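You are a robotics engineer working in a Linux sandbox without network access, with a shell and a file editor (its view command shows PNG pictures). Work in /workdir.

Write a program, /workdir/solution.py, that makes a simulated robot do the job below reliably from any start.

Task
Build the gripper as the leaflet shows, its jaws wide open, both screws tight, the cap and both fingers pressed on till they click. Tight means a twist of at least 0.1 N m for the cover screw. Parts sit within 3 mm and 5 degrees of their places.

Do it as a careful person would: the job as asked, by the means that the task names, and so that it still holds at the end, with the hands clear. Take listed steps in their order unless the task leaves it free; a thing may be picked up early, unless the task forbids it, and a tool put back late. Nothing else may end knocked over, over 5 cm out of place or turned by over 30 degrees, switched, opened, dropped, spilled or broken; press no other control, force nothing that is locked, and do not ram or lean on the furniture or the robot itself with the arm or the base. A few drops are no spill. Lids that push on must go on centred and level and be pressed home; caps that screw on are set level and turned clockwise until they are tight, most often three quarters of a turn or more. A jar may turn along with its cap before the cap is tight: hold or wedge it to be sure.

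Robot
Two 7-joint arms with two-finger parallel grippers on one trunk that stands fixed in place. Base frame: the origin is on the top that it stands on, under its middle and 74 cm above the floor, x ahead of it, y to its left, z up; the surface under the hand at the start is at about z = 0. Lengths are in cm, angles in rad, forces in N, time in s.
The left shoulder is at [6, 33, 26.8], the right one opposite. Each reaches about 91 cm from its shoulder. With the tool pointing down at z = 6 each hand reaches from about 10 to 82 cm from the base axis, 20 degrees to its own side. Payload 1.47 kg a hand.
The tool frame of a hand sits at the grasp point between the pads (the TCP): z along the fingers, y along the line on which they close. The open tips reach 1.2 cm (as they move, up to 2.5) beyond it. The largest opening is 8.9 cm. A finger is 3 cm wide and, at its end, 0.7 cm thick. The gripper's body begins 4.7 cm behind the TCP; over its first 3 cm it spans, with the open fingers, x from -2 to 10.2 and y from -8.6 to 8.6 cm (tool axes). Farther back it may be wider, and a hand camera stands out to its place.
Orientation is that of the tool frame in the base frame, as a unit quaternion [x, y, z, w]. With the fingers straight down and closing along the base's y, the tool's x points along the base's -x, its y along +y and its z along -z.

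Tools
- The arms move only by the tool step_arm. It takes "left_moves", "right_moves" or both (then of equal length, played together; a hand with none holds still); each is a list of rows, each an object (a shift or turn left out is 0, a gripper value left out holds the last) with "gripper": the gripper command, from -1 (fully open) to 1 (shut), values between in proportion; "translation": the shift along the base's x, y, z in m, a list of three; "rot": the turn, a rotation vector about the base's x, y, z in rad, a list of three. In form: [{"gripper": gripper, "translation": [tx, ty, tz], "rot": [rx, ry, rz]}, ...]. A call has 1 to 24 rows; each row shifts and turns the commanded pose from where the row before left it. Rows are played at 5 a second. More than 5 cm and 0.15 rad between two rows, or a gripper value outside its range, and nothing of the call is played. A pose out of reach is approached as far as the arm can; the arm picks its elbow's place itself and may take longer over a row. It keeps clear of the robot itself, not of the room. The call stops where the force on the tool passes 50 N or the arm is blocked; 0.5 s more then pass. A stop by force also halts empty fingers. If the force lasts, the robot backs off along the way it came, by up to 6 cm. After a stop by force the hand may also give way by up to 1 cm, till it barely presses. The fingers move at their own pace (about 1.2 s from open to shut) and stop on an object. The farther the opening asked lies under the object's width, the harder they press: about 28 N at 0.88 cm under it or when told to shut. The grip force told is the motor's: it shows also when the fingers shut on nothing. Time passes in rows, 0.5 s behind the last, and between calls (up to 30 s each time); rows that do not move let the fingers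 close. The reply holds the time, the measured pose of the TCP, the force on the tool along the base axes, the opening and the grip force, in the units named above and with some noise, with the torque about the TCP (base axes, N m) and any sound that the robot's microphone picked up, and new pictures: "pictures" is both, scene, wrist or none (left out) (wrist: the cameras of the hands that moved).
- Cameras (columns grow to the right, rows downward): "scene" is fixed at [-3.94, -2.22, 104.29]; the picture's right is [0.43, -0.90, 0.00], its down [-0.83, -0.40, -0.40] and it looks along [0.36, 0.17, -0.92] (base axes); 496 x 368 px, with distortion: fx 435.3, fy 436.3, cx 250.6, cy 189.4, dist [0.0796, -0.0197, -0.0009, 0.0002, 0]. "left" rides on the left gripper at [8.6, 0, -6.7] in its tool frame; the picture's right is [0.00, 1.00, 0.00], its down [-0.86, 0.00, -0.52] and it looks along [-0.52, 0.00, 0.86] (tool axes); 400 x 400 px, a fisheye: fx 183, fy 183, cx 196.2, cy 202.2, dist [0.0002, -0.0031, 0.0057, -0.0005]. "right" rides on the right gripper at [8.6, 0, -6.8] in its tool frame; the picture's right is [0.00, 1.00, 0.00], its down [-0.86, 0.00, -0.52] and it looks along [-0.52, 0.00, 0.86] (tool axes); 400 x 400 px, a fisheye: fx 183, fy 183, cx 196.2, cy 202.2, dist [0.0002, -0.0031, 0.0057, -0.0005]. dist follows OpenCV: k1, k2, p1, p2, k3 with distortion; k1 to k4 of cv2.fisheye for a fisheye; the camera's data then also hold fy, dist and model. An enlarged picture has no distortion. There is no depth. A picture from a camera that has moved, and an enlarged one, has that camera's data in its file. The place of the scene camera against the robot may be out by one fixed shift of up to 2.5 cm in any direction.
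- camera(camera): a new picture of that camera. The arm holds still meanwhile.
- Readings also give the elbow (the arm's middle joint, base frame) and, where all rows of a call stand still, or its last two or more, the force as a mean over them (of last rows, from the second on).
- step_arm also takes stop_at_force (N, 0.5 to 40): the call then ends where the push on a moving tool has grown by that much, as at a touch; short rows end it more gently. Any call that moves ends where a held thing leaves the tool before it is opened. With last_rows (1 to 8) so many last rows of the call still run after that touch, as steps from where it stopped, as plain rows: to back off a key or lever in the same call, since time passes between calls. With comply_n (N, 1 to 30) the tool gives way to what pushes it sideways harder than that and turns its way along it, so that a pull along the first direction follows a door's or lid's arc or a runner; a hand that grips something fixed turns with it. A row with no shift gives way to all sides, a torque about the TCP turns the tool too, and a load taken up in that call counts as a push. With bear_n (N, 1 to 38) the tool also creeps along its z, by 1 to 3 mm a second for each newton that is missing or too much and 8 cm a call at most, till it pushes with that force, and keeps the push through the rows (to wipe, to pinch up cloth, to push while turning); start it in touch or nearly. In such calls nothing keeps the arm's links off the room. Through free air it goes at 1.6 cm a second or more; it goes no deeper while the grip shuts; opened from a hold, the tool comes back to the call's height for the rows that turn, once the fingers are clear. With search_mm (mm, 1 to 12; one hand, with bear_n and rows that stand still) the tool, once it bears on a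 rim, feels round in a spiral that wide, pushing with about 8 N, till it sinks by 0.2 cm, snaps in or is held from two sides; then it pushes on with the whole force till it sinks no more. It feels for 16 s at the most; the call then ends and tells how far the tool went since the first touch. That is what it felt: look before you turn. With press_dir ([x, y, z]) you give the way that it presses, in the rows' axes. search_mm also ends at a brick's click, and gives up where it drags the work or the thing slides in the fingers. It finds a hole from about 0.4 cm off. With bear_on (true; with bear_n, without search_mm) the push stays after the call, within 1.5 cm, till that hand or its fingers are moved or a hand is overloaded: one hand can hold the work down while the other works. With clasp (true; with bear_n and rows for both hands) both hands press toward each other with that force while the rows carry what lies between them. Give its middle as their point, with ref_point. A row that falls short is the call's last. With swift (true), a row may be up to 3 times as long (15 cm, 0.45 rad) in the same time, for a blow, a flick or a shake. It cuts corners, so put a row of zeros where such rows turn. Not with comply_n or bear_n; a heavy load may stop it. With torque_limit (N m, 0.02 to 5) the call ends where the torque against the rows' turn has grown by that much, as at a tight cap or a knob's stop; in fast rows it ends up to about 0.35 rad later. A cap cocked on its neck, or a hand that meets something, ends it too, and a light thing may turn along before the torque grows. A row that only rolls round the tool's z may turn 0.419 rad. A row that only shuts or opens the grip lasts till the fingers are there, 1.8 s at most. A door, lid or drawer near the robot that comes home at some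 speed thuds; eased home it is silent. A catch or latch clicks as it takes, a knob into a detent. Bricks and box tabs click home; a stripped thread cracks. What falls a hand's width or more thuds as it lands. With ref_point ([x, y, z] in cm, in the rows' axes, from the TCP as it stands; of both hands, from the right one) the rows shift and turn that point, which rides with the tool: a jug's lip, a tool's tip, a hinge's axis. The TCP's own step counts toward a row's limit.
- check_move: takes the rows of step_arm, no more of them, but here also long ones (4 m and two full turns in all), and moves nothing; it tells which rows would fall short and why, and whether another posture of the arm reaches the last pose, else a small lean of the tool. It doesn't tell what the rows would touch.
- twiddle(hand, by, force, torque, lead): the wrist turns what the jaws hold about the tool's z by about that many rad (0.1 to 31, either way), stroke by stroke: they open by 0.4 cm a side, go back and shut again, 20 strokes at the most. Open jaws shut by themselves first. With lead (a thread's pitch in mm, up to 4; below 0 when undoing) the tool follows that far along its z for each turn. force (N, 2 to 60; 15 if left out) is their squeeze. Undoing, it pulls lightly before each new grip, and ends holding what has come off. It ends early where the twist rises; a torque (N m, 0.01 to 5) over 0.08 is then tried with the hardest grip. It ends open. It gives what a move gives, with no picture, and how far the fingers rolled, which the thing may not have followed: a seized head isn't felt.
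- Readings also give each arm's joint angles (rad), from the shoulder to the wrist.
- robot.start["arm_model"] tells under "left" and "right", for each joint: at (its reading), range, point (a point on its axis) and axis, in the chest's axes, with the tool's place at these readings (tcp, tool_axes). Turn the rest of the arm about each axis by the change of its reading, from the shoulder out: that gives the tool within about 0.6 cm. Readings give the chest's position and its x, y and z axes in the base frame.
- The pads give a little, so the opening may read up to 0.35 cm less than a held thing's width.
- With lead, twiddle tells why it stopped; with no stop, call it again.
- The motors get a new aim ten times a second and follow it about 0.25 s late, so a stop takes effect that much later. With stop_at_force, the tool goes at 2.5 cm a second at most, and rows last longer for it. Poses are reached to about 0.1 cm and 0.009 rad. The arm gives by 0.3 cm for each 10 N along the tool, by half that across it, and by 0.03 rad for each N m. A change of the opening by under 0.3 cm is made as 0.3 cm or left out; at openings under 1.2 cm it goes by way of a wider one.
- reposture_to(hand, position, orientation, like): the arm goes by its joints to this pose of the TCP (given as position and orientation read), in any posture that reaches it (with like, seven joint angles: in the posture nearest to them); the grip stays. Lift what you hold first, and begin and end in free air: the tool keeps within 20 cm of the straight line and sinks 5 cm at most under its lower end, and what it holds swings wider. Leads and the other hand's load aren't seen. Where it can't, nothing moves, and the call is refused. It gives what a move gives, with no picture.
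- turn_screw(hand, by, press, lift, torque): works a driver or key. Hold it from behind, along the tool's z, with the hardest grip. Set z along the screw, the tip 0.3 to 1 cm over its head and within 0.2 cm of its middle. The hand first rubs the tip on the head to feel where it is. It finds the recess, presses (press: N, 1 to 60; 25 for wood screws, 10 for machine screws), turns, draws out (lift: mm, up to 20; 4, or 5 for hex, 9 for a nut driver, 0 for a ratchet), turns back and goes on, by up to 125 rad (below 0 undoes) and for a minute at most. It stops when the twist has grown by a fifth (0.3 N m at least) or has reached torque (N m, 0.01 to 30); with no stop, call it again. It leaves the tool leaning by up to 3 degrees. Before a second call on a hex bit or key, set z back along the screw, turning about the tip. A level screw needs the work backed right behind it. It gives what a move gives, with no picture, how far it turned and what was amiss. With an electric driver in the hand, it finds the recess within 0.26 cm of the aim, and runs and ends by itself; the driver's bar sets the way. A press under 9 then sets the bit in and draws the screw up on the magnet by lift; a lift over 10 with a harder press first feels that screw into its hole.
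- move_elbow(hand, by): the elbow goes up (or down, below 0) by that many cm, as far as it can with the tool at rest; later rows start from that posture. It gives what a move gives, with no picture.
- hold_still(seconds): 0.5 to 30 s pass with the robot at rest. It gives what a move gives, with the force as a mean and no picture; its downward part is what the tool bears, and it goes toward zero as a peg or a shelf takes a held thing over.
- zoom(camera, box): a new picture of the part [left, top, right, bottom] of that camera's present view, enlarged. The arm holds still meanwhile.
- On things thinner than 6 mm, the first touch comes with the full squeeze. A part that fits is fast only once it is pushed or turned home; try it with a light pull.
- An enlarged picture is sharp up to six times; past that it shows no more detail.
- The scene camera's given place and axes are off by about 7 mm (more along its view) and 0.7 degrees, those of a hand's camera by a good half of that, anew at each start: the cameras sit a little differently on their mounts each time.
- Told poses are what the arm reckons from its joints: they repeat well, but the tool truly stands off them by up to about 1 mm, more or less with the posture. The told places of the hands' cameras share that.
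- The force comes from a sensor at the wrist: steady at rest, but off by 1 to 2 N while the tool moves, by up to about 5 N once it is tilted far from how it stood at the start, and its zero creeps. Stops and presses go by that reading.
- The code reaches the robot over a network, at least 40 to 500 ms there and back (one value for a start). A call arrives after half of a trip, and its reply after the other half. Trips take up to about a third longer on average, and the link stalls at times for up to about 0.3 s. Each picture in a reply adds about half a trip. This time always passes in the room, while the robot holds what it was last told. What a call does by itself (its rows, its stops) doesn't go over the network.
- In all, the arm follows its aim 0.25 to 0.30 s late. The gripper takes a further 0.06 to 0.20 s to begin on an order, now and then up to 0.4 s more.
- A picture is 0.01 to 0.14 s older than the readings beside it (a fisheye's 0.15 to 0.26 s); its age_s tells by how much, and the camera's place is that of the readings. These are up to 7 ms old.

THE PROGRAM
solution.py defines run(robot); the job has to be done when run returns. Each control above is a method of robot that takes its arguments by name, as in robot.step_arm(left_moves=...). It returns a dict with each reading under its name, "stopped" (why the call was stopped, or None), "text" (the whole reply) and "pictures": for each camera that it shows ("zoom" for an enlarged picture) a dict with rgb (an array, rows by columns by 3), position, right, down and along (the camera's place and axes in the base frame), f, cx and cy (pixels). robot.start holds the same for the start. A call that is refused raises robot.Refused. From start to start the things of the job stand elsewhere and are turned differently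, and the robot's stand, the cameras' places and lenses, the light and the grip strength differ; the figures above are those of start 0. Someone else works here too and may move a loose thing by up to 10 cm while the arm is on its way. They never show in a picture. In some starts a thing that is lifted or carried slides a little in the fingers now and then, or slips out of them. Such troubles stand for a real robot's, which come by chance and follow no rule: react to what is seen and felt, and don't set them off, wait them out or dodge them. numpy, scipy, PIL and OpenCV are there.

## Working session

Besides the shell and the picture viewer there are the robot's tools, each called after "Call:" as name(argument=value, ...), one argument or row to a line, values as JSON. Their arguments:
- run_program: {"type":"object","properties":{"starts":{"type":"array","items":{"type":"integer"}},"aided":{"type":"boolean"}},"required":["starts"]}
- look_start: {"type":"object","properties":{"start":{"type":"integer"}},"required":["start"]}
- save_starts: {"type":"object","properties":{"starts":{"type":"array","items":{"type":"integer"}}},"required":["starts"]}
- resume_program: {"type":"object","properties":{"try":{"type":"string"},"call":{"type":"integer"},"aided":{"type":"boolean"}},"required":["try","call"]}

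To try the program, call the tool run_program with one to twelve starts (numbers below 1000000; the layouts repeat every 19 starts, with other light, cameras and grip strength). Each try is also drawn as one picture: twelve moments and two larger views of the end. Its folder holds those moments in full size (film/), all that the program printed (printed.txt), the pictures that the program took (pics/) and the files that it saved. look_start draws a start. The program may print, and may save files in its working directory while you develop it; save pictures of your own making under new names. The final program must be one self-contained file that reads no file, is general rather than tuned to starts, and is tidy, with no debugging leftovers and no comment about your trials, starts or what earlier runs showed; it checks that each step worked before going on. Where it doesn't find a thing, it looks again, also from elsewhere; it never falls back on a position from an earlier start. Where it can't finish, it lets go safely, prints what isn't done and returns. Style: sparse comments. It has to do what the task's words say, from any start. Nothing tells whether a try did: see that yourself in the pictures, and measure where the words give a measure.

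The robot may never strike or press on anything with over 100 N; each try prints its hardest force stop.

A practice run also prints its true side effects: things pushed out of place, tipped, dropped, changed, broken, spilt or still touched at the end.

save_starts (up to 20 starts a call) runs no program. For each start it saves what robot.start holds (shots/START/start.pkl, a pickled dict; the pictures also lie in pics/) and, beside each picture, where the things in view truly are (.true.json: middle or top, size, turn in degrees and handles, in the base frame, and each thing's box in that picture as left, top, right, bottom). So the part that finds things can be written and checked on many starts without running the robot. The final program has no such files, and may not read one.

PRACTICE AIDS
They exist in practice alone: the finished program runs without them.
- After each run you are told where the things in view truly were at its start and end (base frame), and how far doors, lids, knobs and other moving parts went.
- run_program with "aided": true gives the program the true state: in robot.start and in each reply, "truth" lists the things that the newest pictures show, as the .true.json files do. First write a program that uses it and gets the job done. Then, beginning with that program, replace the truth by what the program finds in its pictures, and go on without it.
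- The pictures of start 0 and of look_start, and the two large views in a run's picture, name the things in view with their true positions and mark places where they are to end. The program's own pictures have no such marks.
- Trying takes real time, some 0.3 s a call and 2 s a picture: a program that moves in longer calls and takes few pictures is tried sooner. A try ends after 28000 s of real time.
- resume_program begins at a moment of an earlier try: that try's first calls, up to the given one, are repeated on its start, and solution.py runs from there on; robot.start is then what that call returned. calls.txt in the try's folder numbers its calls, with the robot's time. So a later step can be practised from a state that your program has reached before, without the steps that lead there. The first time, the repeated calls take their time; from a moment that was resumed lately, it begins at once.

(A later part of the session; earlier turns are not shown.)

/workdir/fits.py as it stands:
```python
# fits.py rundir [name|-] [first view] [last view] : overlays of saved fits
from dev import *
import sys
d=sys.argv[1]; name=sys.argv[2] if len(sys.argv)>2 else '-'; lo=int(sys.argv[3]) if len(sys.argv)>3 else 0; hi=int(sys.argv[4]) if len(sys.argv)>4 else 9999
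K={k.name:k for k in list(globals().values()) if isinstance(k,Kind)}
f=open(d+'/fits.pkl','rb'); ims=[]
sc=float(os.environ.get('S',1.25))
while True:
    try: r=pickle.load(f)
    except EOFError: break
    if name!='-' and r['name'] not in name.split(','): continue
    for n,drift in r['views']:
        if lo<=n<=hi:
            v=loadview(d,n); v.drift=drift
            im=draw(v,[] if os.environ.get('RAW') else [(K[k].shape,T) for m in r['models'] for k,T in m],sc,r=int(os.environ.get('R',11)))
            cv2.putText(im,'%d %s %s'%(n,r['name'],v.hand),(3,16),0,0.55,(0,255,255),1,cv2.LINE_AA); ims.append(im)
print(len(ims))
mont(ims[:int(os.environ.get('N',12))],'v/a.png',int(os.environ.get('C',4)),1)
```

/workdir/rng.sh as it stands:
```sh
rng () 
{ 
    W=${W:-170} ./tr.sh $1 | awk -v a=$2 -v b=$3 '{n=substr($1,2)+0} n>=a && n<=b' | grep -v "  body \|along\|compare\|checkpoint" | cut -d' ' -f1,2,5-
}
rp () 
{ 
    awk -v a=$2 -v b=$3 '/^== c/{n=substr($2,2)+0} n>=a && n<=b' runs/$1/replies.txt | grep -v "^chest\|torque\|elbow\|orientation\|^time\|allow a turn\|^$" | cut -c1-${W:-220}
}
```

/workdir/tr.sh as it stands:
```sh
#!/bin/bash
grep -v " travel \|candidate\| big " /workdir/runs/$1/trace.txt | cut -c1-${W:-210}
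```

```bash
cd /workdir; . ./rng.sh; rng 030_start39 259 345 | grep -v identify; S=1 C=4 N=8 python3 fits.py runs/030_start39 last,inspect 86 93
```

```text
c259 v85 pick left pinion cost 4.98 grasp [ -0.74   2.29   0.5  -72.    90.  ] tool [ 31.46   5.84   8.95 118.45 179.45]
c263 v86 last look [ 0.05  0.01  0.03  0.05  0.05 -0.2 ] 0.71 39.91
c265 v86 down [ 0.02 -0.02 -0.07 -0.11  0.12  0.26] [-0.2  0.   0. ]
c267 v86 closed left pinion gap 2.43 width 2.90 [2.4 0.3 0.9]
c269 v86 RETRY no grip on the pinion
c276 v89 inspect left pinion 3 [31.24  6.22  6.52 15.29 89.97] False [31.24  6.22  6.52 15.29 89.97] low 5.10 0.74 0.72
c276 v89 pick left pinion cost 4.84 grasp [-0.74  2.29  0.5  79.12 90.  ] tool [ 31.47   5.78   8.92 -61.53 179.85]
c279 v90 last look [-0.04  0.02  0.02 -0.03 -0.03  0.11] 0.75 45.41
c281 v90 down [-0.03 -0.02 -0.01 -0.03 -0.08 -0.33] [-0.1  0.   0. ]
c283 v90 closed left pinion gap 2.43 width 2.90 [2.5 2.  1.8]
c285 v90 RETRY no grip on the pinion
c294 v93 inspect left pinion 3 [31.24  6.28  6.54 88.84 90.14] False [31.24  6.28  6.54 88.84 90.14] low 5.12 0.72 0.73
c294 v93 pick left pinion cost 5.14 grasp [  0.74  -2.29   0.5  108.    90.  ] tool [ 31.48   5.84   8.94 -61.11 179.84]
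c298 v94 last look [-0.   -0.12  0.   -0.03 -0.08 -0.1 ] 0.75 46.01
c300 v94 down [-0.06  0.01  0.02  0.33  0.21 -0.12] [-0.1  0.1 -0.2]
c302 v94 closed left pinion gap 2.43 width 2.90 [2.5 1.8 1. ]
c304 v94 RETRY no grip on the pinion
c313 v97 inspect left pinion 3 [31.23  6.25  6.53 69.96 90.12] False [31.23  6.25  6.53 69.96 90.12] low 5.11 0.73 0.74
c313 v97 pick right pinion cost 5.68 grasp [ -0.74   2.29   0.5  -72.    90.  ] tool [ 31.47   5.8    8.93 118.36 179.82]
c319 v98 last look [ 0.09  0.26 -0.02 -0.01 -0.01 -0.03] 0.65 39.31
c321 v98 down [ 0.04  0.02  0.01 -0.07  0.01 -0.18] [-0.3 -0.3 -0.3]
c323 v98 closed right pinion gap 2.43 width 2.90 [-1.4 -1.1  2.4]
c325 v98 RETRY no grip on the pinion
c337 v101 inspect left pinion 3 [ 31.32   6.34   6.5  122.74  90.18] False [ 31.32   6.34   6.5  122.74  90.18] low 5.08 0.72 0.73
c337 v101 pick left pinion cost 5.94 grasp [  0.74  -2.29   0.5  -43.12  90.  ] tool [ 31.56   5.89   8.9  118.39 179.82]
c343 v102 last look [ 0.02 -0.03  0.03  0.02 -0.07 -0.11] 0.71 40.51
c345 v102 down [-0.01 -0.01  0.04 -0.07 -0.08 -0.03] [ 0.3  0.  -0.3]
8
```

View /workdir/v/a.png

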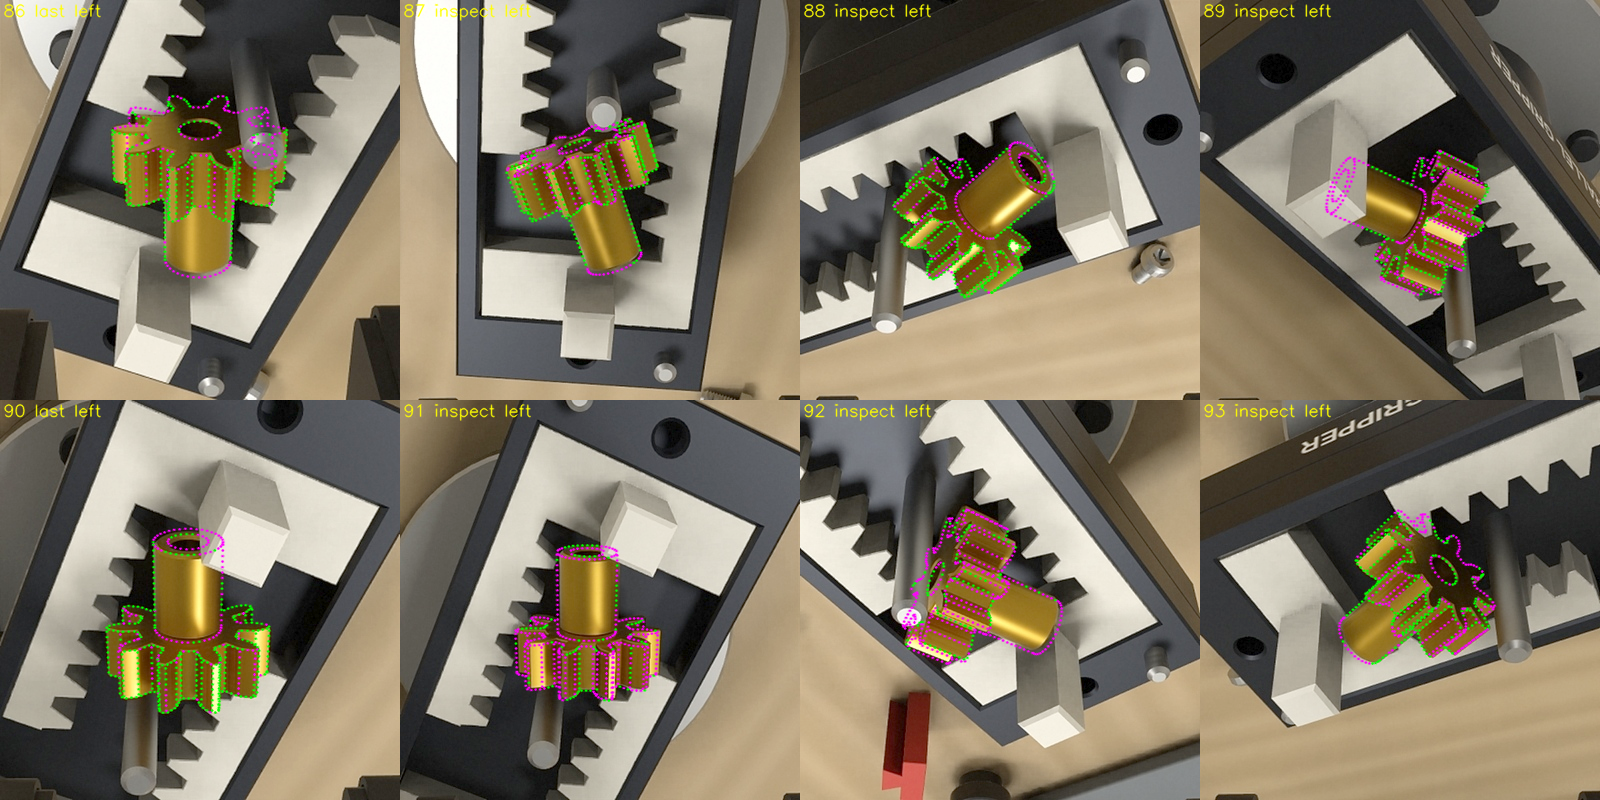

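```bash
cd /workdir; wc -l src/*.py; cat src/h_handle.py
```

```text
    88 src/a_geom.py
   108 src/b_shape.py
   142 src/c_parts.py
   306 src/d_vision.py
   384 src/e_motion.py
   471 src/f_scene.py
   222 src/g_grasp.py
   287 src/h_handle.py
   386 src/i_job.py
    56 src/y_debug.py
  2450 total

# ---------------------------------------------------------------- taking and putting down

HELD = (0.3, 0.1, 0.3, 0.03, 0.15, 0.03)       # how far a thing may stray in the jaws, along the tool's axes
SEEN = (0.15, 0.15, 0.04, 0.005, 0.005, 0.03)  # how far a thing just measured may seem to have moved
PADS = shift(z=1.5)


class Hold:
    """A thing in a hand; 'T' is its pose in the tool frame."""

    def __init__(self, thing, T, width):
        self.thing, self.T, self.width = thing, T, width

    def model(self, tool, leeway=HELD, slip=np.eye(4)):
        """The thing as a model that turns about the pads."""
        return Model([(self.thing.kind.held, inv(PADS) @ self.T)], tool @ PADS @ slip, leeway, tool)


class Hands:
    def __init__(self, rig, scene):
        self.rig, self.scene, self.holds, self.tried = rig, scene, {}, []
        self.planner, self.rescuer = Planner(rig, scene, self.tried), Planner(rig, scene, self.tried, tight=True)

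    def where(self, hand):
        return self.rig.tool(hand) @ self.holds[hand].T

    def tool_for(self, hand, T):
        return T @ inv(self.holds[hand].T)

    def gripping(self, hand):
        """Whether the hand still holds its thing; one that is gone is noted as lost."""
        hold = self.holds[hand]
        if self.rig.gap(hand) > hold.width / 2:
            return True
        self.scene.lost.append(carry(self.where(hand), hold.thing.kind.shape.middle))
        self.forget(hand)
        self.rig.jaws(hand, WIDEST)
        return False

    def check(self, hand):
        if hand in self.holds and not self.gripping(hand):
            raise Failed("a thing left the jaws")

    def forget(self, hand):
        self.rig.load[hand] = NO_LOAD
        return self.holds.pop(hand).thing

    def move(self, hand, goal, step=4.0, **options):
        """A straight move that must not be cut short, unless by a touch that was asked for."""
        stopped = self.rig.line(hand, goal, step, **options)
        self.check(hand)
        if stopped and not ("stop_at_force" in options and stopped != "fell short"):
            raise Failed(stopped)
        return stopped

    def go(self, hand, poses, blocks):
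        arrived = self.rig.reach(hand, poses, blocks)
        self.check(hand)
        if not arrived:
            raise Failed("no clear way")

    def close_on(self, hand, thing, T, width):
        rig, shape = self.rig, thing.kind.shape
        rig.jaws(hand, 0)
        rig.rest(hand)
        trace("closed", hand, thing.kind.name, "gap", rig.gap(hand), "width", width, rig.force(hand))
        if not width - 0.42 < rig.gap(hand) < width + 0.25:
            rig.jaws(hand, max(opening(width), rig.gap(hand) + 0.8))
            return False
        self.holds[hand] = Hold(thing, inv(rig.tool(hand)) @ T, width)
        points = shape.points[::max(1, len(shape.points) // 50)]
        rig.load[hand] = np.c_[carry(self.holds[hand].T, points), np.full(len(points), 0.1)]
        return True

    def pick(self, thing, plan):
        rig, scene, hand, shape = self.rig, self.scene, plan.hand, thing.kind.shape
        thing.T, thing.seen_by = plan.poses[0], None
        tool, blocks = thing.T @ plan.grasp, scene.blocks([thing])
        way = way_clear(tool, way_out(tool), hand_balls(plan.gap), blocks)
        self.tried.append(plan)
        trace("pick", hand, thing.kind.name, "cost", plan.cost, "grasp", show(plan.grasp), "tool", show(tool))
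        scene.park(other(hand))
        rig.jaws(hand, plan.gap)
        self.go(hand, [backed(tool, way, 6), tool], scene.blocks())
        model = Model(shape, thing.T, SEEN)
        views = fit([rig.snap(hand, thing.middle, min(shape.radius + 1.5, 9))], [model], 0.3, scene.screens([thing]), 0.01)
        trace("last look", show6(gap_between(thing.T, model.T)), model.share, model.length)
        sketch(views, [model], "last")
        if model.share < min(0.5, 0.7 * thing.share) and model.length > 2:
            raise Failed(f"the {thing.kind.name} has moved")
        tool = model.T @ plan.grasp
        self.move(hand, backed(tool, way, 2.2), 1.0)
        self.move(hand, tool, 0.2, stop_at_force=5)
        trace("down", show6(gap_between(tool, rig.tool(hand))), rig.force(hand))
        if norm((rig.tool(hand) - tool)[:3, 3]) > 0.3 or not self.close_on(hand, thing, model.T, plan.width):
            self.move(hand, backed(tool, way, 6), 1.0)
            raise Failed(f"no grip on the {thing.kind.name}")
        scene.things.remove(thing)
        way = way_clear(tool, Z, np.vstack([hand_balls(plan.width), rig.load[hand]]), blocks)
        self.move(hand, backed(tool, way, 0.6), 0.3)
        self.move(hand, backed(tool, way, 6), 1.5)

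    def let_go(self, hand, rise=5.0):
        """Opens the jaws and draws them up; the thing is loose again."""
        width, T = self.holds[hand].width, self.where(hand)
        thing = self.forget(hand)
        thing.T, tool = T, self.rig.aim[hand]
        self.scene.things.append(thing)
        self.rig.jaws(hand, opening(width))
        self.move(hand, backed(tool, way_out(tool), 1.0), 0.35)
        self.move(hand, backed(tool, way_out(tool), rise), 1.5)
        return thing

    def find_held(self, hand, views, leeway):
        """The model of the held thing, which may have slid, that fits the pictures best."""
        hold, tool, before, found = self.holds[hand], self.rig.tool(hand), self.where(hand), []
        shape = hold.thing.kind.held
        pitches = sorted(np.linspace(-0.2, 0.2, 3 + 4 * (shape.radius > 8)), key=abs)
        for x, z, pitch in itertools.product((0, -0.5, 0.5), (0, 0.5, -0.5, 1.0), pitches):
            model = hold.model(tool, leeway, shift(x, 0, z) @ turn(Y, pitch))
            fit(views, [model], 0.35 + leeway[1] / 2, self.scene.screens(), 0.01)
            slid = norm(carry(model.first, shape.middle) - carry(before, shape.middle))
            found.append((model.gain - 0.08 * slid * model.length, model))
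            if model.share > 0.66 + 0.08 * slid:
                break
        best = max(found, key=lambda f: f[0])[1]
        trace("held", len(views), show6(gap_between(hold.T, inv(tool) @ best.first)), best.share, best.length, len(found))
        sketch(views, [best], "held")
        return best

    def measure_held(self, hand):
        """Corrects the pose of the held part from the hand's own camera, which cannot tell the screwdriver's pitch."""
        hold = self.holds[hand]
        shape = hold.thing.kind.shape
        if hold.thing.kind is not DRIVER:
            model = self.find_held(hand, [self.rig.snap(hand, carry(self.where(hand), shape.middle), min(shape.radius + 1.2, 9))], HELD)
            hold.T = inv(self.rig.tool(hand)) @ model.first if model.share > 0.5 else hold.T

    def put(self, hand, goal):
        """Sets the held thing down at the goal."""
        tool = self.tool_for(hand, goal)
        self.go(hand, [backed(tool, Z, 6), tool], self.scene.blocks())
        self.measure_held(hand)
        tool = self.tool_for(hand, goal)
        self.move(hand, backed(tool, Z, 1.5), 1.0)
        self.move(hand, tool, 0.12, stop_at_force=5)
        return self.let_go(hand)

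    def hand_over(self, giver, plan, roll):
        """Passes the held thing to the other hand, which takes it as planned. Tells whether the arms could meet."""
        rig, scene, taker, thing = self.rig, self.scene, plan.hand, self.holds[giver].thing
        taken = roll @ plan.grasp
        T = self.planner.meeting(giver, inv(self.holds[giver].T), taken, opening(plan.width))
        if T is None:
            return False
        tool = self.tool_for(giver, T)
        scene.park(taker)
        self.go(giver, [tool, tool @ shift(z=-7)], scene.blocks())
        self.measure_held(giver)
        rig.jaws(taker, WIDEST)
        shape, held, giving = thing.kind.held, self.where(giver), hand_blocks(rig.tool(giver), rig.gap(giver))
        middle, half = carry(held, shape.middle) - 3 * (thing.kind is DRIVER) * held[:3, 2], min(shape.radius + 2.5, 11)
        edgewise = [middle + side * axis for side in SIDES for axis in rig.tool(giver)[:3, (0, 2)].T]
        views = scene.look(taker, middle, half, [(16 + half, 1.0, 0.6, 1.4, 0.2)], avoid=giving, apart=edgewise)
        if views:
            model = self.find_held(giver, views, (0.5, 0.15, 0.5, 0.02, 0.15, 0.02))
            held = model.first if model.share > 0.5 else held
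        tool = held @ taken
        self.go(taker, [tool @ shift(z=-8), tool], scene.blocks() + giving)
        if thing.kind is not DRIVER:
            self.move(taker, tool @ shift(z=-5), 1.0)
            views.append(rig.snap(taker, middle, half))
            model = Model(shape, held, (0.3, 0.3, 0.3, 0.05, 0.05, 0.05))
            for slack in (0.5, 0.15):
                fit(views, [model], slack, wobble=0.05)
            trace("handover", show6(gap_between(held, model.T)), model.share, model.length)
            sketch(views, [model], "handover")
            held = model.T if model.share > 0.5 else held
        self.check(giver)
        tool = held @ taken
        rig.jaws(taker, opening(plan.width))
        self.move(taker, tool @ shift(z=-4), 1.0)
        self.move(taker, tool, 0.2, stop_at_force=4)
        if norm((rig.tool(taker) - tool)[:3, 3]) > 0.3 or not self.close_on(taker, thing, held @ roll, plan.width):
            self.move(taker, tool @ shift(z=-8), 1.0)
            raise Failed(f"the other hand got no grip on the {thing.kind.name}")
        rig.jaws(giver, opening(self.holds[giver].width) + 0.5)
        self.forget(giver)
        self.move(giver, rig.aim[giver] @ shift(z=-7), 1.0)
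        self.check(taker)
        scene.park(giver)
        return True

    def take(self, thing, goals, among=True):
        """Gets the thing into a hand that can bring it to one of the goals; gives that hand and that goal."""
        planner, scene = self.planner, self.scene
        for _ in range(2):
            start = planner.end(thing, thing.kind.twins(thing.T))
            plan, passed = planner.direct(thing, start, goals, among), None
            if plan is None:
                goal = planner.end(thing, goals, among)
                ways = [lambda: planner.staging(thing, start, goal), lambda: planner.relay(thing, start, goal)]
                first, second = ways[::-1] if thing.kind is DRIVER or len(self.tried) % 4 == 3 else ways
                plan, passed = first() or second() or (None, None)
            if plan is None:
                self.make_room(thing)
                raise Failed(f"no way to take the {thing.kind.name} as it lay")
            if plan.hand == thing.seen_by:
                break
            if not scene.inspect(plan.hand, thing):
                scene.lose(thing)
                raise Failed(f"the {thing.kind.name} has moved")
        if thing.kind is DRIVER and scene.driver_rest is None:
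            scene.driver_rest = thing.T
        self.pick(thing, plan)
        if passed == "down":
            self.put(plan.hand, plan.poses[1])
            raise Failed(f"the {thing.kind.name} had to be laid down first")
        if passed:
            if not self.hand_over(plan.hand, *passed):
                raise Failed("the hands cannot meet")
            plan = passed[0]
        return plan.hand, plan.poses[-1]

    def make_room(self, thing):
        """Measures what lies next to the thing; once that is done, moves the thing or else a neighbour into the open."""
        scene = self.scene
        apart = {t: norm(t.middle - thing.middle) - t.kind.shape.radius - thing.kind.shape.radius for t in scene.strays()}
        near = sorted((t for t in apart if t is not thing and apart[t] < 5), key=apart.get)
        for neighbour in near:
            if not neighbour.seen_by:
                return scene.inspect(scene.nearer_hand(neighbour.middle), neighbour) or scene.things.remove(neighbour)
        for loose in [thing, *near]:
            if plan := self.rescuer.aside(loose):
                self.pick(loose, plan)
                return self.put(plan.hand, plan.poses[1])
        thing.seen_by, thing.sure = None, thing.sure / 2
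        return None

    def empty(self):
        """Lifts a hand that is still among the things, and lays down whatever the hands hold."""
        for hand in HANDS:
            tool, balls = self.rig.tool(hand), np.vstack([hand_balls(self.rig.gap(hand)), self.rig.load[hand]])
            if clearance(placed(tool[None], balls), self.scene.blocks())[0] < 0.5:
                self.rig.line(hand, backed(tool, Z, 5), 0.6)
        for hand in list(self.holds):
            self.rig.rest(hand, 8)
            if self.gripping(hand):
                self.lay_down(hand)

    def abandon(self):
        """Lowers what could not be laid in a chosen place until it touches, and lets go."""
        for hand in list(self.holds):
            tool = self.rig.aim[hand]
            self.rig.line(hand, backed(tool, Z, -tool[2, 3]), 0.4, stop_at_force=4)
            self.let_go(hand)

    def lay_down(self, hand):
        """Lays the held thing in the open, or a tool in its place; through the other hand if need be."""
        scene, planner, hold = self.scene, self.planner, self.holds[hand]
        kind = hold.thing.kind
        scene.park(other(hand))
        if kind is DRIVER:
            goals = kind.twins(scene.driver_rest)
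        else:
            spot = shift(*scene.free_spot(kind.shape.radius))
            goals = [spot @ turn(Z, k * PI / 4) @ T for down in kind.downs for T in kind.twins(kind.lying(down)) for k in range(8)]
        if self.put_any(hand, goals, (0.08, 0.3, 0.7)):
            return
        end = planner.end(hold.thing, goals[::1 + len(goals) // 50])
        passed = planner.receive(other(hand), hold.thing, *planner.beside(hold.thing, inv(hold.T), hold.width, end), end)
        if passed and self.hand_over(hand, *passed):
            hand = other(hand)
        if not self.put_any(hand, goals, (0.08, 0.3, 0.7, 1.5, 3)):
            raise Failed(f"no place to lay the {kind.name} down")

    def put_any(self, hand, goals, rises):
        """Sets the held thing down at one of the goals, from as low as the hand has room for. Tells whether it could."""
        blocks, balls = self.scene.blocks(), hand_balls(opening(self.holds[hand].width))
        for rise in rises:
            tools = shift(z=rise) @ np.array(goals) @ inv(self.holds[hand].T)
            ease = np.where(clearance(placed(tools, balls), blocks) > 0.05, tools[:, 2, 2] + self.rig.arms[hand].stretch(tools), np.inf)
            for i in np.argsort(ease)[:12]:
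                if np.isfinite(ease[i]) and self.rig.postures(hand, [backed(tools[i], Z, 6), tools[i]], blocks):
                    return self.put(hand, shift(z=rise) @ goals[i])
        return None
```

```bash
cd /workdir; cat src/i_job.py
```

```text
# ---------------------------------------------------------------- the job

# A step: the part, what it goes on, its places there, how high above them it starts to go in, and the push for that.
Step = collections.namedtuple("Step", "kind host seats entry force")
HALF_TURNS = (np.eye(4), turn(Z, PI))
STEPS = [
    Step(SLIDE, BODY, [R @ shift(-POST, 0, FLOOR) for R in HALF_TURNS], 1.1, 4),
    Step(PINION, BODY, [shift(z=FLOOR)], 3.9, 4),
    Step(COVER, BODY, [shift(z=RIM)], 2.3, 6),
    Step(SCREW, BODY, [R @ shift(HOLE, 0, 6.18) for R in HALF_TURNS], 0.62, 3),
    Step(BUSH, BODY, [shift(z=6.08)], 1.45, 6),
    Step(CAP, BODY, [shift(z=7.77)], 1.03, 15),
    Step(FINGER, SLIDE, [shift(z=1.98)], 1.42, 8),
    Step(PAD, FINGER, [shift(1.03, 0, 2.41)], 2.15, 5),
]
CLICKING, SEATED = (CAP, FINGER), (0.3, 0.3, 0.3, 0.1, 0.1, 0.1)
SCREW_HOME, PITCH_RADIUS = 5.61, 1.25
STROKE, TIGHT = 1.5 * PI, 0.17   # a turn of the screwdriver, and the twist in N m at which it ends


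class Gauge:
    """The cameras' watch over a held thing and the built part that it goes on."""

    def __init__(self, hands, hand, host):
        self.rig, self.scene, self.hands, self.hand, self.host = hands.rig, hands.scene, hands, hand, host
        self.drifts = {hand: np.zeros(3)}

    def bring_observer(self, point, leans, apart_from, avoid):
        if self.scene.take_view(other(self.hand), point, 0.45, 23, leans, apart_from, avoid=avoid):
            self.drifts[other(self.hand)] = np.zeros(3)

    def fit(self, point, half, models, slack):
        """Fits the models and the assembly in new pictures."""
        views = [self.rig.snap(h, point, half) for h in self.drifts]
        for view, drift in zip(views, self.drifts.values()):
            view.drift = drift
        views = self.scene.register(views, models, slack, (0.01, 0.25)[:len(views)])
        self.drifts = {h: view.drift for h, view in zip(self.drifts, views)}
        return views

    def compare(self, point, half, slack):
        """Corrects the poses of the held thing and of its host."""
        hold, tool, screens = self.hands.holds[self.hand], self.rig.tool(self.hand), self.scene.screens()
        held = hold.model(tool)
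        views = self.fit(point, half, [held], slack)
        self.hands.check(self.hand)
        if len(views) > 1 and (held.least < 0.62 or slack > 0.35):
            hold.T = inv(tool) @ held.first
            ray = unit(hold.T[:3, 3] - self.rig.eye(self.hand)[:3, 3])
            pivot = 0.9 * (hold.thing.kind is DRIVER) / hold.T[2, 3]
            tries = [hold.model(tool, HELD, turn(Y, d * ray[0] * pivot) @ shift(*d * ray * (1 - pivot * hold.T[2, 3], 1, 1)))
                     for d in (0, -0.35, 0.35, -0.7, 0.7, -1.1, 1.1)]
            for model in tries:
                fit(views, [model], 0.2, screens, 0.001)
            trace("  along", np.array([m.gain for m in tries]))
            held = max(tries, key=lambda m: m.gain + 0.02 * m.length * (m is tries[0]))
        trace("compare", show6(gap_between(hold.T, inv(tool) @ held.first)), held.share, held.least, held.length)
        if held.share < 0.45:
            raise Failed(f"the {hold.thing.kind.name} has shifted in the jaws")
        hold.T = inv(tool) @ held.first
        if self.host.kind in (SLIDE, FINGER):
            self.scene.measure_jaw(views, self.host, slack, held.placed())
        return views


class Job:
    def __init__(self, robot):
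        self.rig = Rig(robot)
        self.scene = Scene(self.rig)
        self.hands, self.driver_out, self.checked = Hands(self.rig, self.scene), False, False

    def open_seats(self, step):
        """The places of this step that are still empty, as (host, seat)."""
        built = self.scene.built()
        taken = [t.middle for t in built if t.kind is step.kind]
        return [(host, seat) for host in built if host.kind is step.host for seat in step.seats
                if all(norm(carry(host.T @ seat, step.kind.shape.middle) - p) > 2 for p in taken)]

    def loose(self, kind):
        """The built parts of this kind that are still to be pressed or screwed home."""
        return [t for t in self.scene.built() if t.kind is kind and kind in (SCREW, *CLICKING) and not t.fast]

    def shortfalls(self):
        """How far each slide stands in from wide open."""
        return [POST - abs(t.seat[0, 3]) for t in self.scene.built() if t.kind is SLIDE]

    # ---- putting parts in

    def build_in(self, step):
        kind, thing, seats = step.kind, self.scene.seek(step.kind), self.open_seats(step)
        if any(self.has_fallen_in(thing, *place) for place in seats):
            return
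        mesh = turn(Z, np.mean(self.shortfalls()) / PITCH_RADIUS if kind is PINION else 0)
        hand, goal = self.hands.take(thing, [T for host, seat in seats for T in kind.twins(host.T @ seat @ mesh)])
        host = min(seats, key=lambda s: norm(carry(s[0].T @ s[1], kind.shape.middle) - carry(goal, kind.shape.middle)))[0]
        gauge, seat = Gauge(self.hands, hand, host), inv(host.T) @ goal
        self.insert(gauge, step, seat)
        clicked = "snap" in self.rig.heard
        self.hands.let_go(hand)
        part = Model(kind.shape, host.T @ seat, SEATED)
        gauge.fit(thing.middle, max(4.5, kind.shape.radius + 1.5), [part], 0.4)
        if not self.accept(thing, part, host.seat @ seat):
            raise Failed(f"the {kind.name} does not sit in its place")
        thing.fast = clicked
        self.scene.park(other(hand))

    def has_fallen_in(self, thing, host, seat):
        scene, shape = self.scene, thing.kind.shape
        if norm(thing.middle - carry(host.T @ seat, shape.middle)) > 0.8:
            return False
        part = Model(shape, thing.T, SEATED)
        scene.register(scene.look(thing.seen_by, thing.middle, 8, [(22, 0.7, 0.4)] * 2, scene.things), [part])
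        return self.accept(thing, part, host.seat @ seat)

    def insert(self, gauge, step, seat):
        rig, hands, hand, host, kind = self.rig, self.hands, gauge.hand, gauge.host, step.kind

        def tool_at(height, twist=0.0):
            goal = host.T @ shift(z=height) @ seat @ turn(Z, twist)
            return hands.tool_for(hand, goal if kind.period else kind.twin(goal, hands.where(hand)))

        def mouth():
            return carry(host.T, np.r_[seat[:2, 3], step.seats[0][2, 3] + step.entry])

        def left():
            return (rig.tool(hand) - tool_at(0))[2, 3]

        near, enough = max(3.0, kind.shape.radius + 1.5), min(0.4, step.entry - 0.35)
        first = hands.tool_for(hand, host.T @ seat)
        hands.go(hand, [backed(first, Z, step.entry + 4), first], self.scene.blocks())
        hands.measure_held(hand)
        views = gauge.compare((mouth() + self.scene.one(BODY).T[:3, 3] + 6 * Z) / 2, 9, 0.5)
        hands.move(hand, tool_at(step.entry + 1.5), 0.8)
        gauge.bring_observer(mouth() + 0.7 * Z, (1.1, 0.95, 0.8), [views[0].camera[:3, 3]],
                             hand_blocks(tool_at(0), rig.gap(hand) + 1) + hand_blocks(tool_at(6), rig.gap(hand)))
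        gauge.compare(mouth(), max(near, 6.5), 0.5)
        for twist in (0, 0.09, -0.09, 0.2) if kind is PINION else (0, 0, 0):
            hands.move(hand, tool_at(step.entry + 0.35, twist), 0.2)
            gauge.compare(mouth(), near, 0.3)
            hands.move(hand, tool_at(step.entry + 0.12, twist), 0.1)
            rig.heard = ""
            hands.move(hand, tool_at(-0.6 * (kind is CAP), twist), 0.1, stop_at_force=step.force)
            trace("  descent", "left", left(), show6(gap_between(rig.tool(hand), tool_at(0))), rig.force(hand))
            if enough < left() and (kind is not PINION or left() > 1.3):
                rig.feel_in(hand, max(8, step.force))
                hands.check(hand)
                trace("  felt", "left", left(), show6(gap_between(rig.tool(hand), tool_at(0))), rig.force(hand))
            if left() < enough or "snap" in rig.heard:
                return
            sketch([rig.snap(h, mouth(), near) for h in HANDS], [Model(kind.shape, hands.where(hand), FREE), self.scene.assembly()], "stuck")
            hands.move(hand, backed(rig.aim[hand], Z, step.entry + 0.8 - left()), 0.3)
            rig.rest(hand)
        raise Failed(f"the {kind.name} does not go in")

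    def accept(self, thing, part, wanted):
        """Notes the thing as built in, if its model sits where it is wanted on the body."""
        scene, kind, thing.T = self.scene, thing.kind, part.T
        found = kind.twin(inv(scene.one(BODY).T) @ part.T, wanted)
        off = gap_between(wanted @ pose(kind.shape.middle), found @ pose(kind.shape.middle))
        trace("verify", kind.name, show6(off), part.share, part.least, "body", show(scene.one(BODY).T))
        if part.share < 0.5 or norm(off[:2]) > 0.25 or abs(off[2]) > 0.3 or norm(off[3:5 if kind is PINION else 6]) > 0.08:
            return False
        thing.seat = swung(found @ pose(kind.shape.middle), Z, wanted[:3, 2]) @ pose(-kind.shape.middle)
        scene.move_body(scene.one(BODY).T)
        return True

    def measure_height(self, views, thing, guesses, screens=()):
        """Corrects how high a built part sits, and gives that height."""
        body = self.scene.one(BODY).T
        tries = [Model(thing.kind.shape, body @ shift(z=z - thing.seat[2, 3]) @ thing.seat, (0.02, 0.02, 0.2, 0.01, 0.01, 0.01)) for z in guesses]
        for model in tries:
            fit(views, [model], 0.1, self.scene.screens([thing]) + list(screens), 0.001)
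        thing.T = max(tries, key=lambda m: m.share).T
        thing.seat = inv(body) @ thing.T
        trace("height", show(thing.seat), np.array([m.share for m in tries]))
        return thing.seat[2, 3]

    # ---- pressing

    def stand_over(self, point, yaws, drop):
        """Brings a hand, shut, 4 cm above the point, with room to sink by 'drop'; gives that hand and its pose there."""
        rig, scene = self.rig, self.scene
        ranked = []
        for hand, yaw in itertools.product(HANDS, yaws):
            tool = shift(*point + (4 + tip_reach(0)) * Z) @ tool_down(yaw)
            found = rig.postures(hand, [tool, backed(tool, Z, -drop)], scene.blocks(), 0, alone=True)
            ranked += [(cost + 0.1 * norm(point - rig.arms[hand].foot), hand, tool) for cost, _ in found[:1]]
        if not ranked:
            raise Failed("no hand reaches the gripper")
        _, hand, tool = min(ranked, key=lambda r: r[0])
        scene.park(other(hand))
        rig.jaws(hand, 0)
        self.hands.go(hand, [tool, backed(tool, Z, -drop)], scene.blocks())
        return hand, tool

    def press_home(self, thing):
        """Presses on a part with the shut jaws until it clicks."""
        rig, scene, hands, step = self.rig, self.scene, self.hands, next(s for s in STEPS if s.kind is thing.kind)
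        home = step.seats[0][2, 3] + FLOOR * (step.host is SLIDE)
        top = np.array([0.1 * (thing.kind is FINGER), 0, thing.kind.shape.high[2]])
        hand, tool = self.stand_over(carry(thing.T, top), heading(thing.T[:3, 0]) + np.arange(4) * PI / 2, 5)
        Gauge(hands, hand, thing).fit(thing.middle, 8, [], 0.5)
        tool[:3, 3], rig.heard = carry(thing.T, top) + tip_reach(0) * Z, ""
        hands.move(hand, backed(tool, Z, 0.6), 0.8)
        for force in (28, 38):
            if "snap" not in rig.heard:
                rig.line(hand, backed(tool, Z, -0.085 * force), 0.13, stop_at_force=force)
                trace("  press", force, (rig.tool(hand) - tool)[:3, 3], rig.force(hand), rig.heard)
        hands.move(hand, backed(tool, Z, 5), 1.0)
        if "snap" not in rig.heard:
            rig.jaws(hand, WIDEST)
            views = scene.look(hand, thing.middle, 5, [(18, 1.0, 0.8, 0.6)] * 2, scene.built())
            if not views or self.measure_height(scene.register(views), thing, home + np.arange(4) * 0.1) > home + 0.06:
                raise Failed(f"the {thing.kind.name} does not click home")
        thing.fast, thing.seat[2, 3] = True, home

    def spread_jaws(self):
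        """Pushes the finger of the slide that stands in farther out to its stop."""
        scene, hands = self.scene, self.hands
        pad = min((t for t in scene.built() if t.kind is PAD), key=lambda t: abs(t.seat[0, 3]))
        out = unit((pad.middle - scene.one(BODY).middle) * (1, 1, 0))
        hand, tool = self.stand_over(pad.middle + 1.55 * Z - 1.9 * out, heading(out) + PI / 2 * np.array(SIDES), 6)
        tool = backed(tool, Z, -5.5)
        hands.move(hand, tool, 0.4, stop_at_force=4)
        hands.move(hand, backed(tool, out, 1.0 + max(self.shortfalls())), 0.08, stop_at_force=5)
        hands.move(hand, tool, 0.3)
        hands.move(hand, backed(tool, Z, 7), 1.0)
        self.measure_jaws()

    def measure_jaws(self):
        scene, body = self.scene, self.scene.one(BODY)
        hand = scene.nearer_hand(body.middle)
        scene.park(other(hand))
        self.rig.jaws(hand, WIDEST)
        stands = [(24, 0.3, 0.6), (22, 0.8, 0.5), (22, 0.8, 0.5)]
        views = scene.register(scene.look(hand, body.T[:3, 3] + 8 * Z, 8.5, stands, scene.built()))
        for slide in [t for t in scene.built() if t.kind is SLIDE]:
            if not any(scene.measure_jaw(views, slide, slack) for slack in (0.5, 1.2)):
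                raise Failed("a jaw is not seen")
        sketch(views, [scene.assembly()], "final")
        trace("jaws", self.shortfalls())

    # ---- the screws

    def tighten(self):
        hands, driver, poses = self.hands, self.scene.seek(DRIVER), self.hands.planner.grasps(DRIVER).poses
        behind = (poses[:, 2, 2] < -0.999) & (np.abs(poses[:, 0, 3]) < 0.1) & (poses[:, 2, 3] > 18)
        self.driver_out = True
        hand, _ = hands.take(driver, DRIVER.twins(self.loose(SCREW)[0].T @ shift(z=2.2))[::3], behind)
        for screw in self.loose(SCREW):
            self.drive(Gauge(hands, hand, screw))

    def return_driver(self):
        """Sees that the screwdriver lies where it was found, and lays it there if it does not."""
        driver, rest = self.scene.seek(DRIVER), self.scene.driver_rest
        astray = norm((driver.middle - carry(rest, DRIVER.shape.middle))[:2]) > 3.5 or angle_between(driver.T[:3, 2], rest[:3, 2]) > 0.35
        if astray:
            self.hands.lay_down(self.hands.take(driver, DRIVER.twins(shift(z=0.08) @ rest)[::2])[0])
        self.driver_out = astray

    def drive(self, gauge):
        rig, scene, hands, hand, screw = self.rig, self.scene, self.hands, gauge.hand, gauge.host
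        hold = hands.holds[hand]

        def head():
            return carry(screw.T, SCREW.shape.high * Z)

        def tool_at(height, yaw):
            return pose(head() + height * Z, swung(tool_down(yaw) @ hold.T, Z, Z)[:3, :3]) @ inv(hold.T)

        def roll(start, end):
            for yaw in np.linspace(start, end, 3)[1:]:
                hands.move(hand, tool_at(1.0, yaw), 1.5)

        yaw = min(np.arange(24) * PI / 12,
                  key=lambda a: min([c + abs(q[6]) for c, q in rig.postures(hand, [tool_at(1, a)], scene.blocks())] + [99]))
        hands.go(hand, [tool_at(5, yaw), tool_at(0, yaw)], scene.blocks())
        first = yaw + rig.arms[hand].roll_sense * rig.joints(hand)[6] + STROKE / 2
        last = first - STROKE
        for at in np.linspace(yaw, last, 3)[1:]:
            hands.move(hand, tool_at(5, at), 1.5)
        gauge.compare(head() + 3 * Z, 10, 0.7)
        hands.move(hand, tool_at(3, last), 0.8)
        gauge.bring_observer(head() + 0.2 * Z, (1.2, 1.05, 0.9), [head() + side * rig.tool(hand)[:3, 1] + 0.5 * Z for side in SIDES],
                             blocks_of([rod(12, 22, 60), rod(8, 18, 22)], shift(*head())))
        gauge.compare(head() + 4 * Z, 10, 0.6)
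        hands.move(hand, tool_at(1.0, last), 0.5)
        stalled = False
        for _ in range(12):
            views = gauge.compare(head() + 2 * Z, 5, 0.5)
            height = self.measure_height(views, screw, SCREW_HOME + np.arange(4) * 0.14, [(DRIVER.shape, hands.where(hand))])
            if stalled and height < SCREW_HOME + 0.18:
                screw.fast = True
                hands.move(hand, backed(rig.aim[hand], Z, 3), 1.0)
                return scene.park(other(hand))
            if angle_between(hold.T[:3, 2], -Z) > 0.2:
                raise Failed("the screwdriver sits askew in the jaws")
            # The camera's error turns with the hand: two sights of the screw give its true axis.
            seen = complex(*head()[:2])
            roll(last, first)
            gauge.compare(head() + 2 * Z, 5, 0.4)
            axis = (complex(*head()[:2]) - np.exp(1j * STROKE) * seen) / (1 - np.exp(1j * STROKE))
            hands.move(hand, tool_at(0.2, first), 0.15)
            hands.move(hand, tool_at(-1.2, first), 0.08, stop_at_force=2)
            trace("driver in tool", show(hold.T), "depth", (head() - hands.where(hand)[:3, 3]), "axis", np.array([axis.real, axis.imag]) - head()[:2], "q7", rig.joints(hand)[6])
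            point = np.array([axis.real, axis.imag, head()[2]])
            stalled = (any(rig.twist(hand, point, STROKE / 3, 8, 0.07) for _ in range(3))
                       and any(rig.twist(hand, point, 0.2, 12, TIGHT) for _ in range(2)))
            hands.move(hand, backed(rig.aim[hand], Z, 1.2), 0.4)
            rig.rest(hand)
            roll(last + wrap(heading(-rig.tool(hand)[:3, 0]) - last - STROKE / 2) + STROKE / 2, last)
        raise Failed("a screw does not get tight")

    # ---- the whole

    def next_task(self):
        """What is to be done next, as its description and its doing; or None."""
        for step in STEPS:
            loose = self.loose(step.kind)
            if loose and step.kind in CLICKING:
                return f"pressing a {step.kind.name} home", lambda: self.press_home(loose[0])
            if self.open_seats(step):
                return f"putting a {step.kind.name} in", lambda: self.build_in(step)
            if loose:
                return "tightening the screws", self.tighten
            if self.driver_out and step.kind is SCREW:
                return "putting the screwdriver back", self.return_driver
        if not self.checked:
            return "checking the jaws", self.check_jaws
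        return None

    def check_jaws(self):
        self.measure_jaws()
        for _ in range(2):
            if max(self.shortfalls()) > 0.13:
                self.spread_jaws()
        if max(self.shortfalls()) > 0.2:
            raise Failed("the jaws are not wide open")
        self.checked = True

    def work(self):
        tries = collections.Counter()
        while task := self.next_task():
            progress = task[0], len(self.scene.built()), sum(t.fast for t in self.scene.built())
            tries[progress] += 1
            if tries[progress] > 12:
                raise Failed(f"{task[0]} does not succeed")
            try:
                self.hands.empty()
                if self.scene.body_astray:
                    self.scene.find_body_again()
                checkpoint(self, task[0].split()[2 if " a " in task[0] else 0])
                task[1]()
                self.hands.tried.clear()
                self.rig.barred.clear()
            except Failed as why:
                trace("RETRY", why)
                print(f"While {task[0]}: {why}.")

    def undone(self):
        if not self.scene.surveyed:
            return ["everything"]
        missing = {step.kind.name: step.kind.count - sum(t.kind is step.kind for t in self.scene.built()) for step in STEPS}
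        return ([f"{count} x {name} not built in" for name, count in missing.items() if count]
                + [f"a {t.kind.name} not made fast" for step in STEPS for t in self.loose(step.kind)]
                + ["screwdriver not seen back in its place"] * self.driver_out + ["jaws not seen to be wide open"] * (not self.checked))

    def withdraw(self):
        """Lets go of what is held and takes both hands away."""
        for action in (self.hands.empty, self.hands.empty, self.hands.abandon, lambda: self.scene.park("left"), lambda: self.scene.park("right")):
            try:
                action()
            except Failed as why:
                print("While withdrawing:", why)


def run(robot):
    job = Job(robot)
    try:
        job.scene.survey()
        job.work()
    except Failed as why:
        print("Stopped:", why)
    job.withdraw()
    print("Not done: " + "; ".join(job.undone()) if job.undone() else "The gripper is built.")
```

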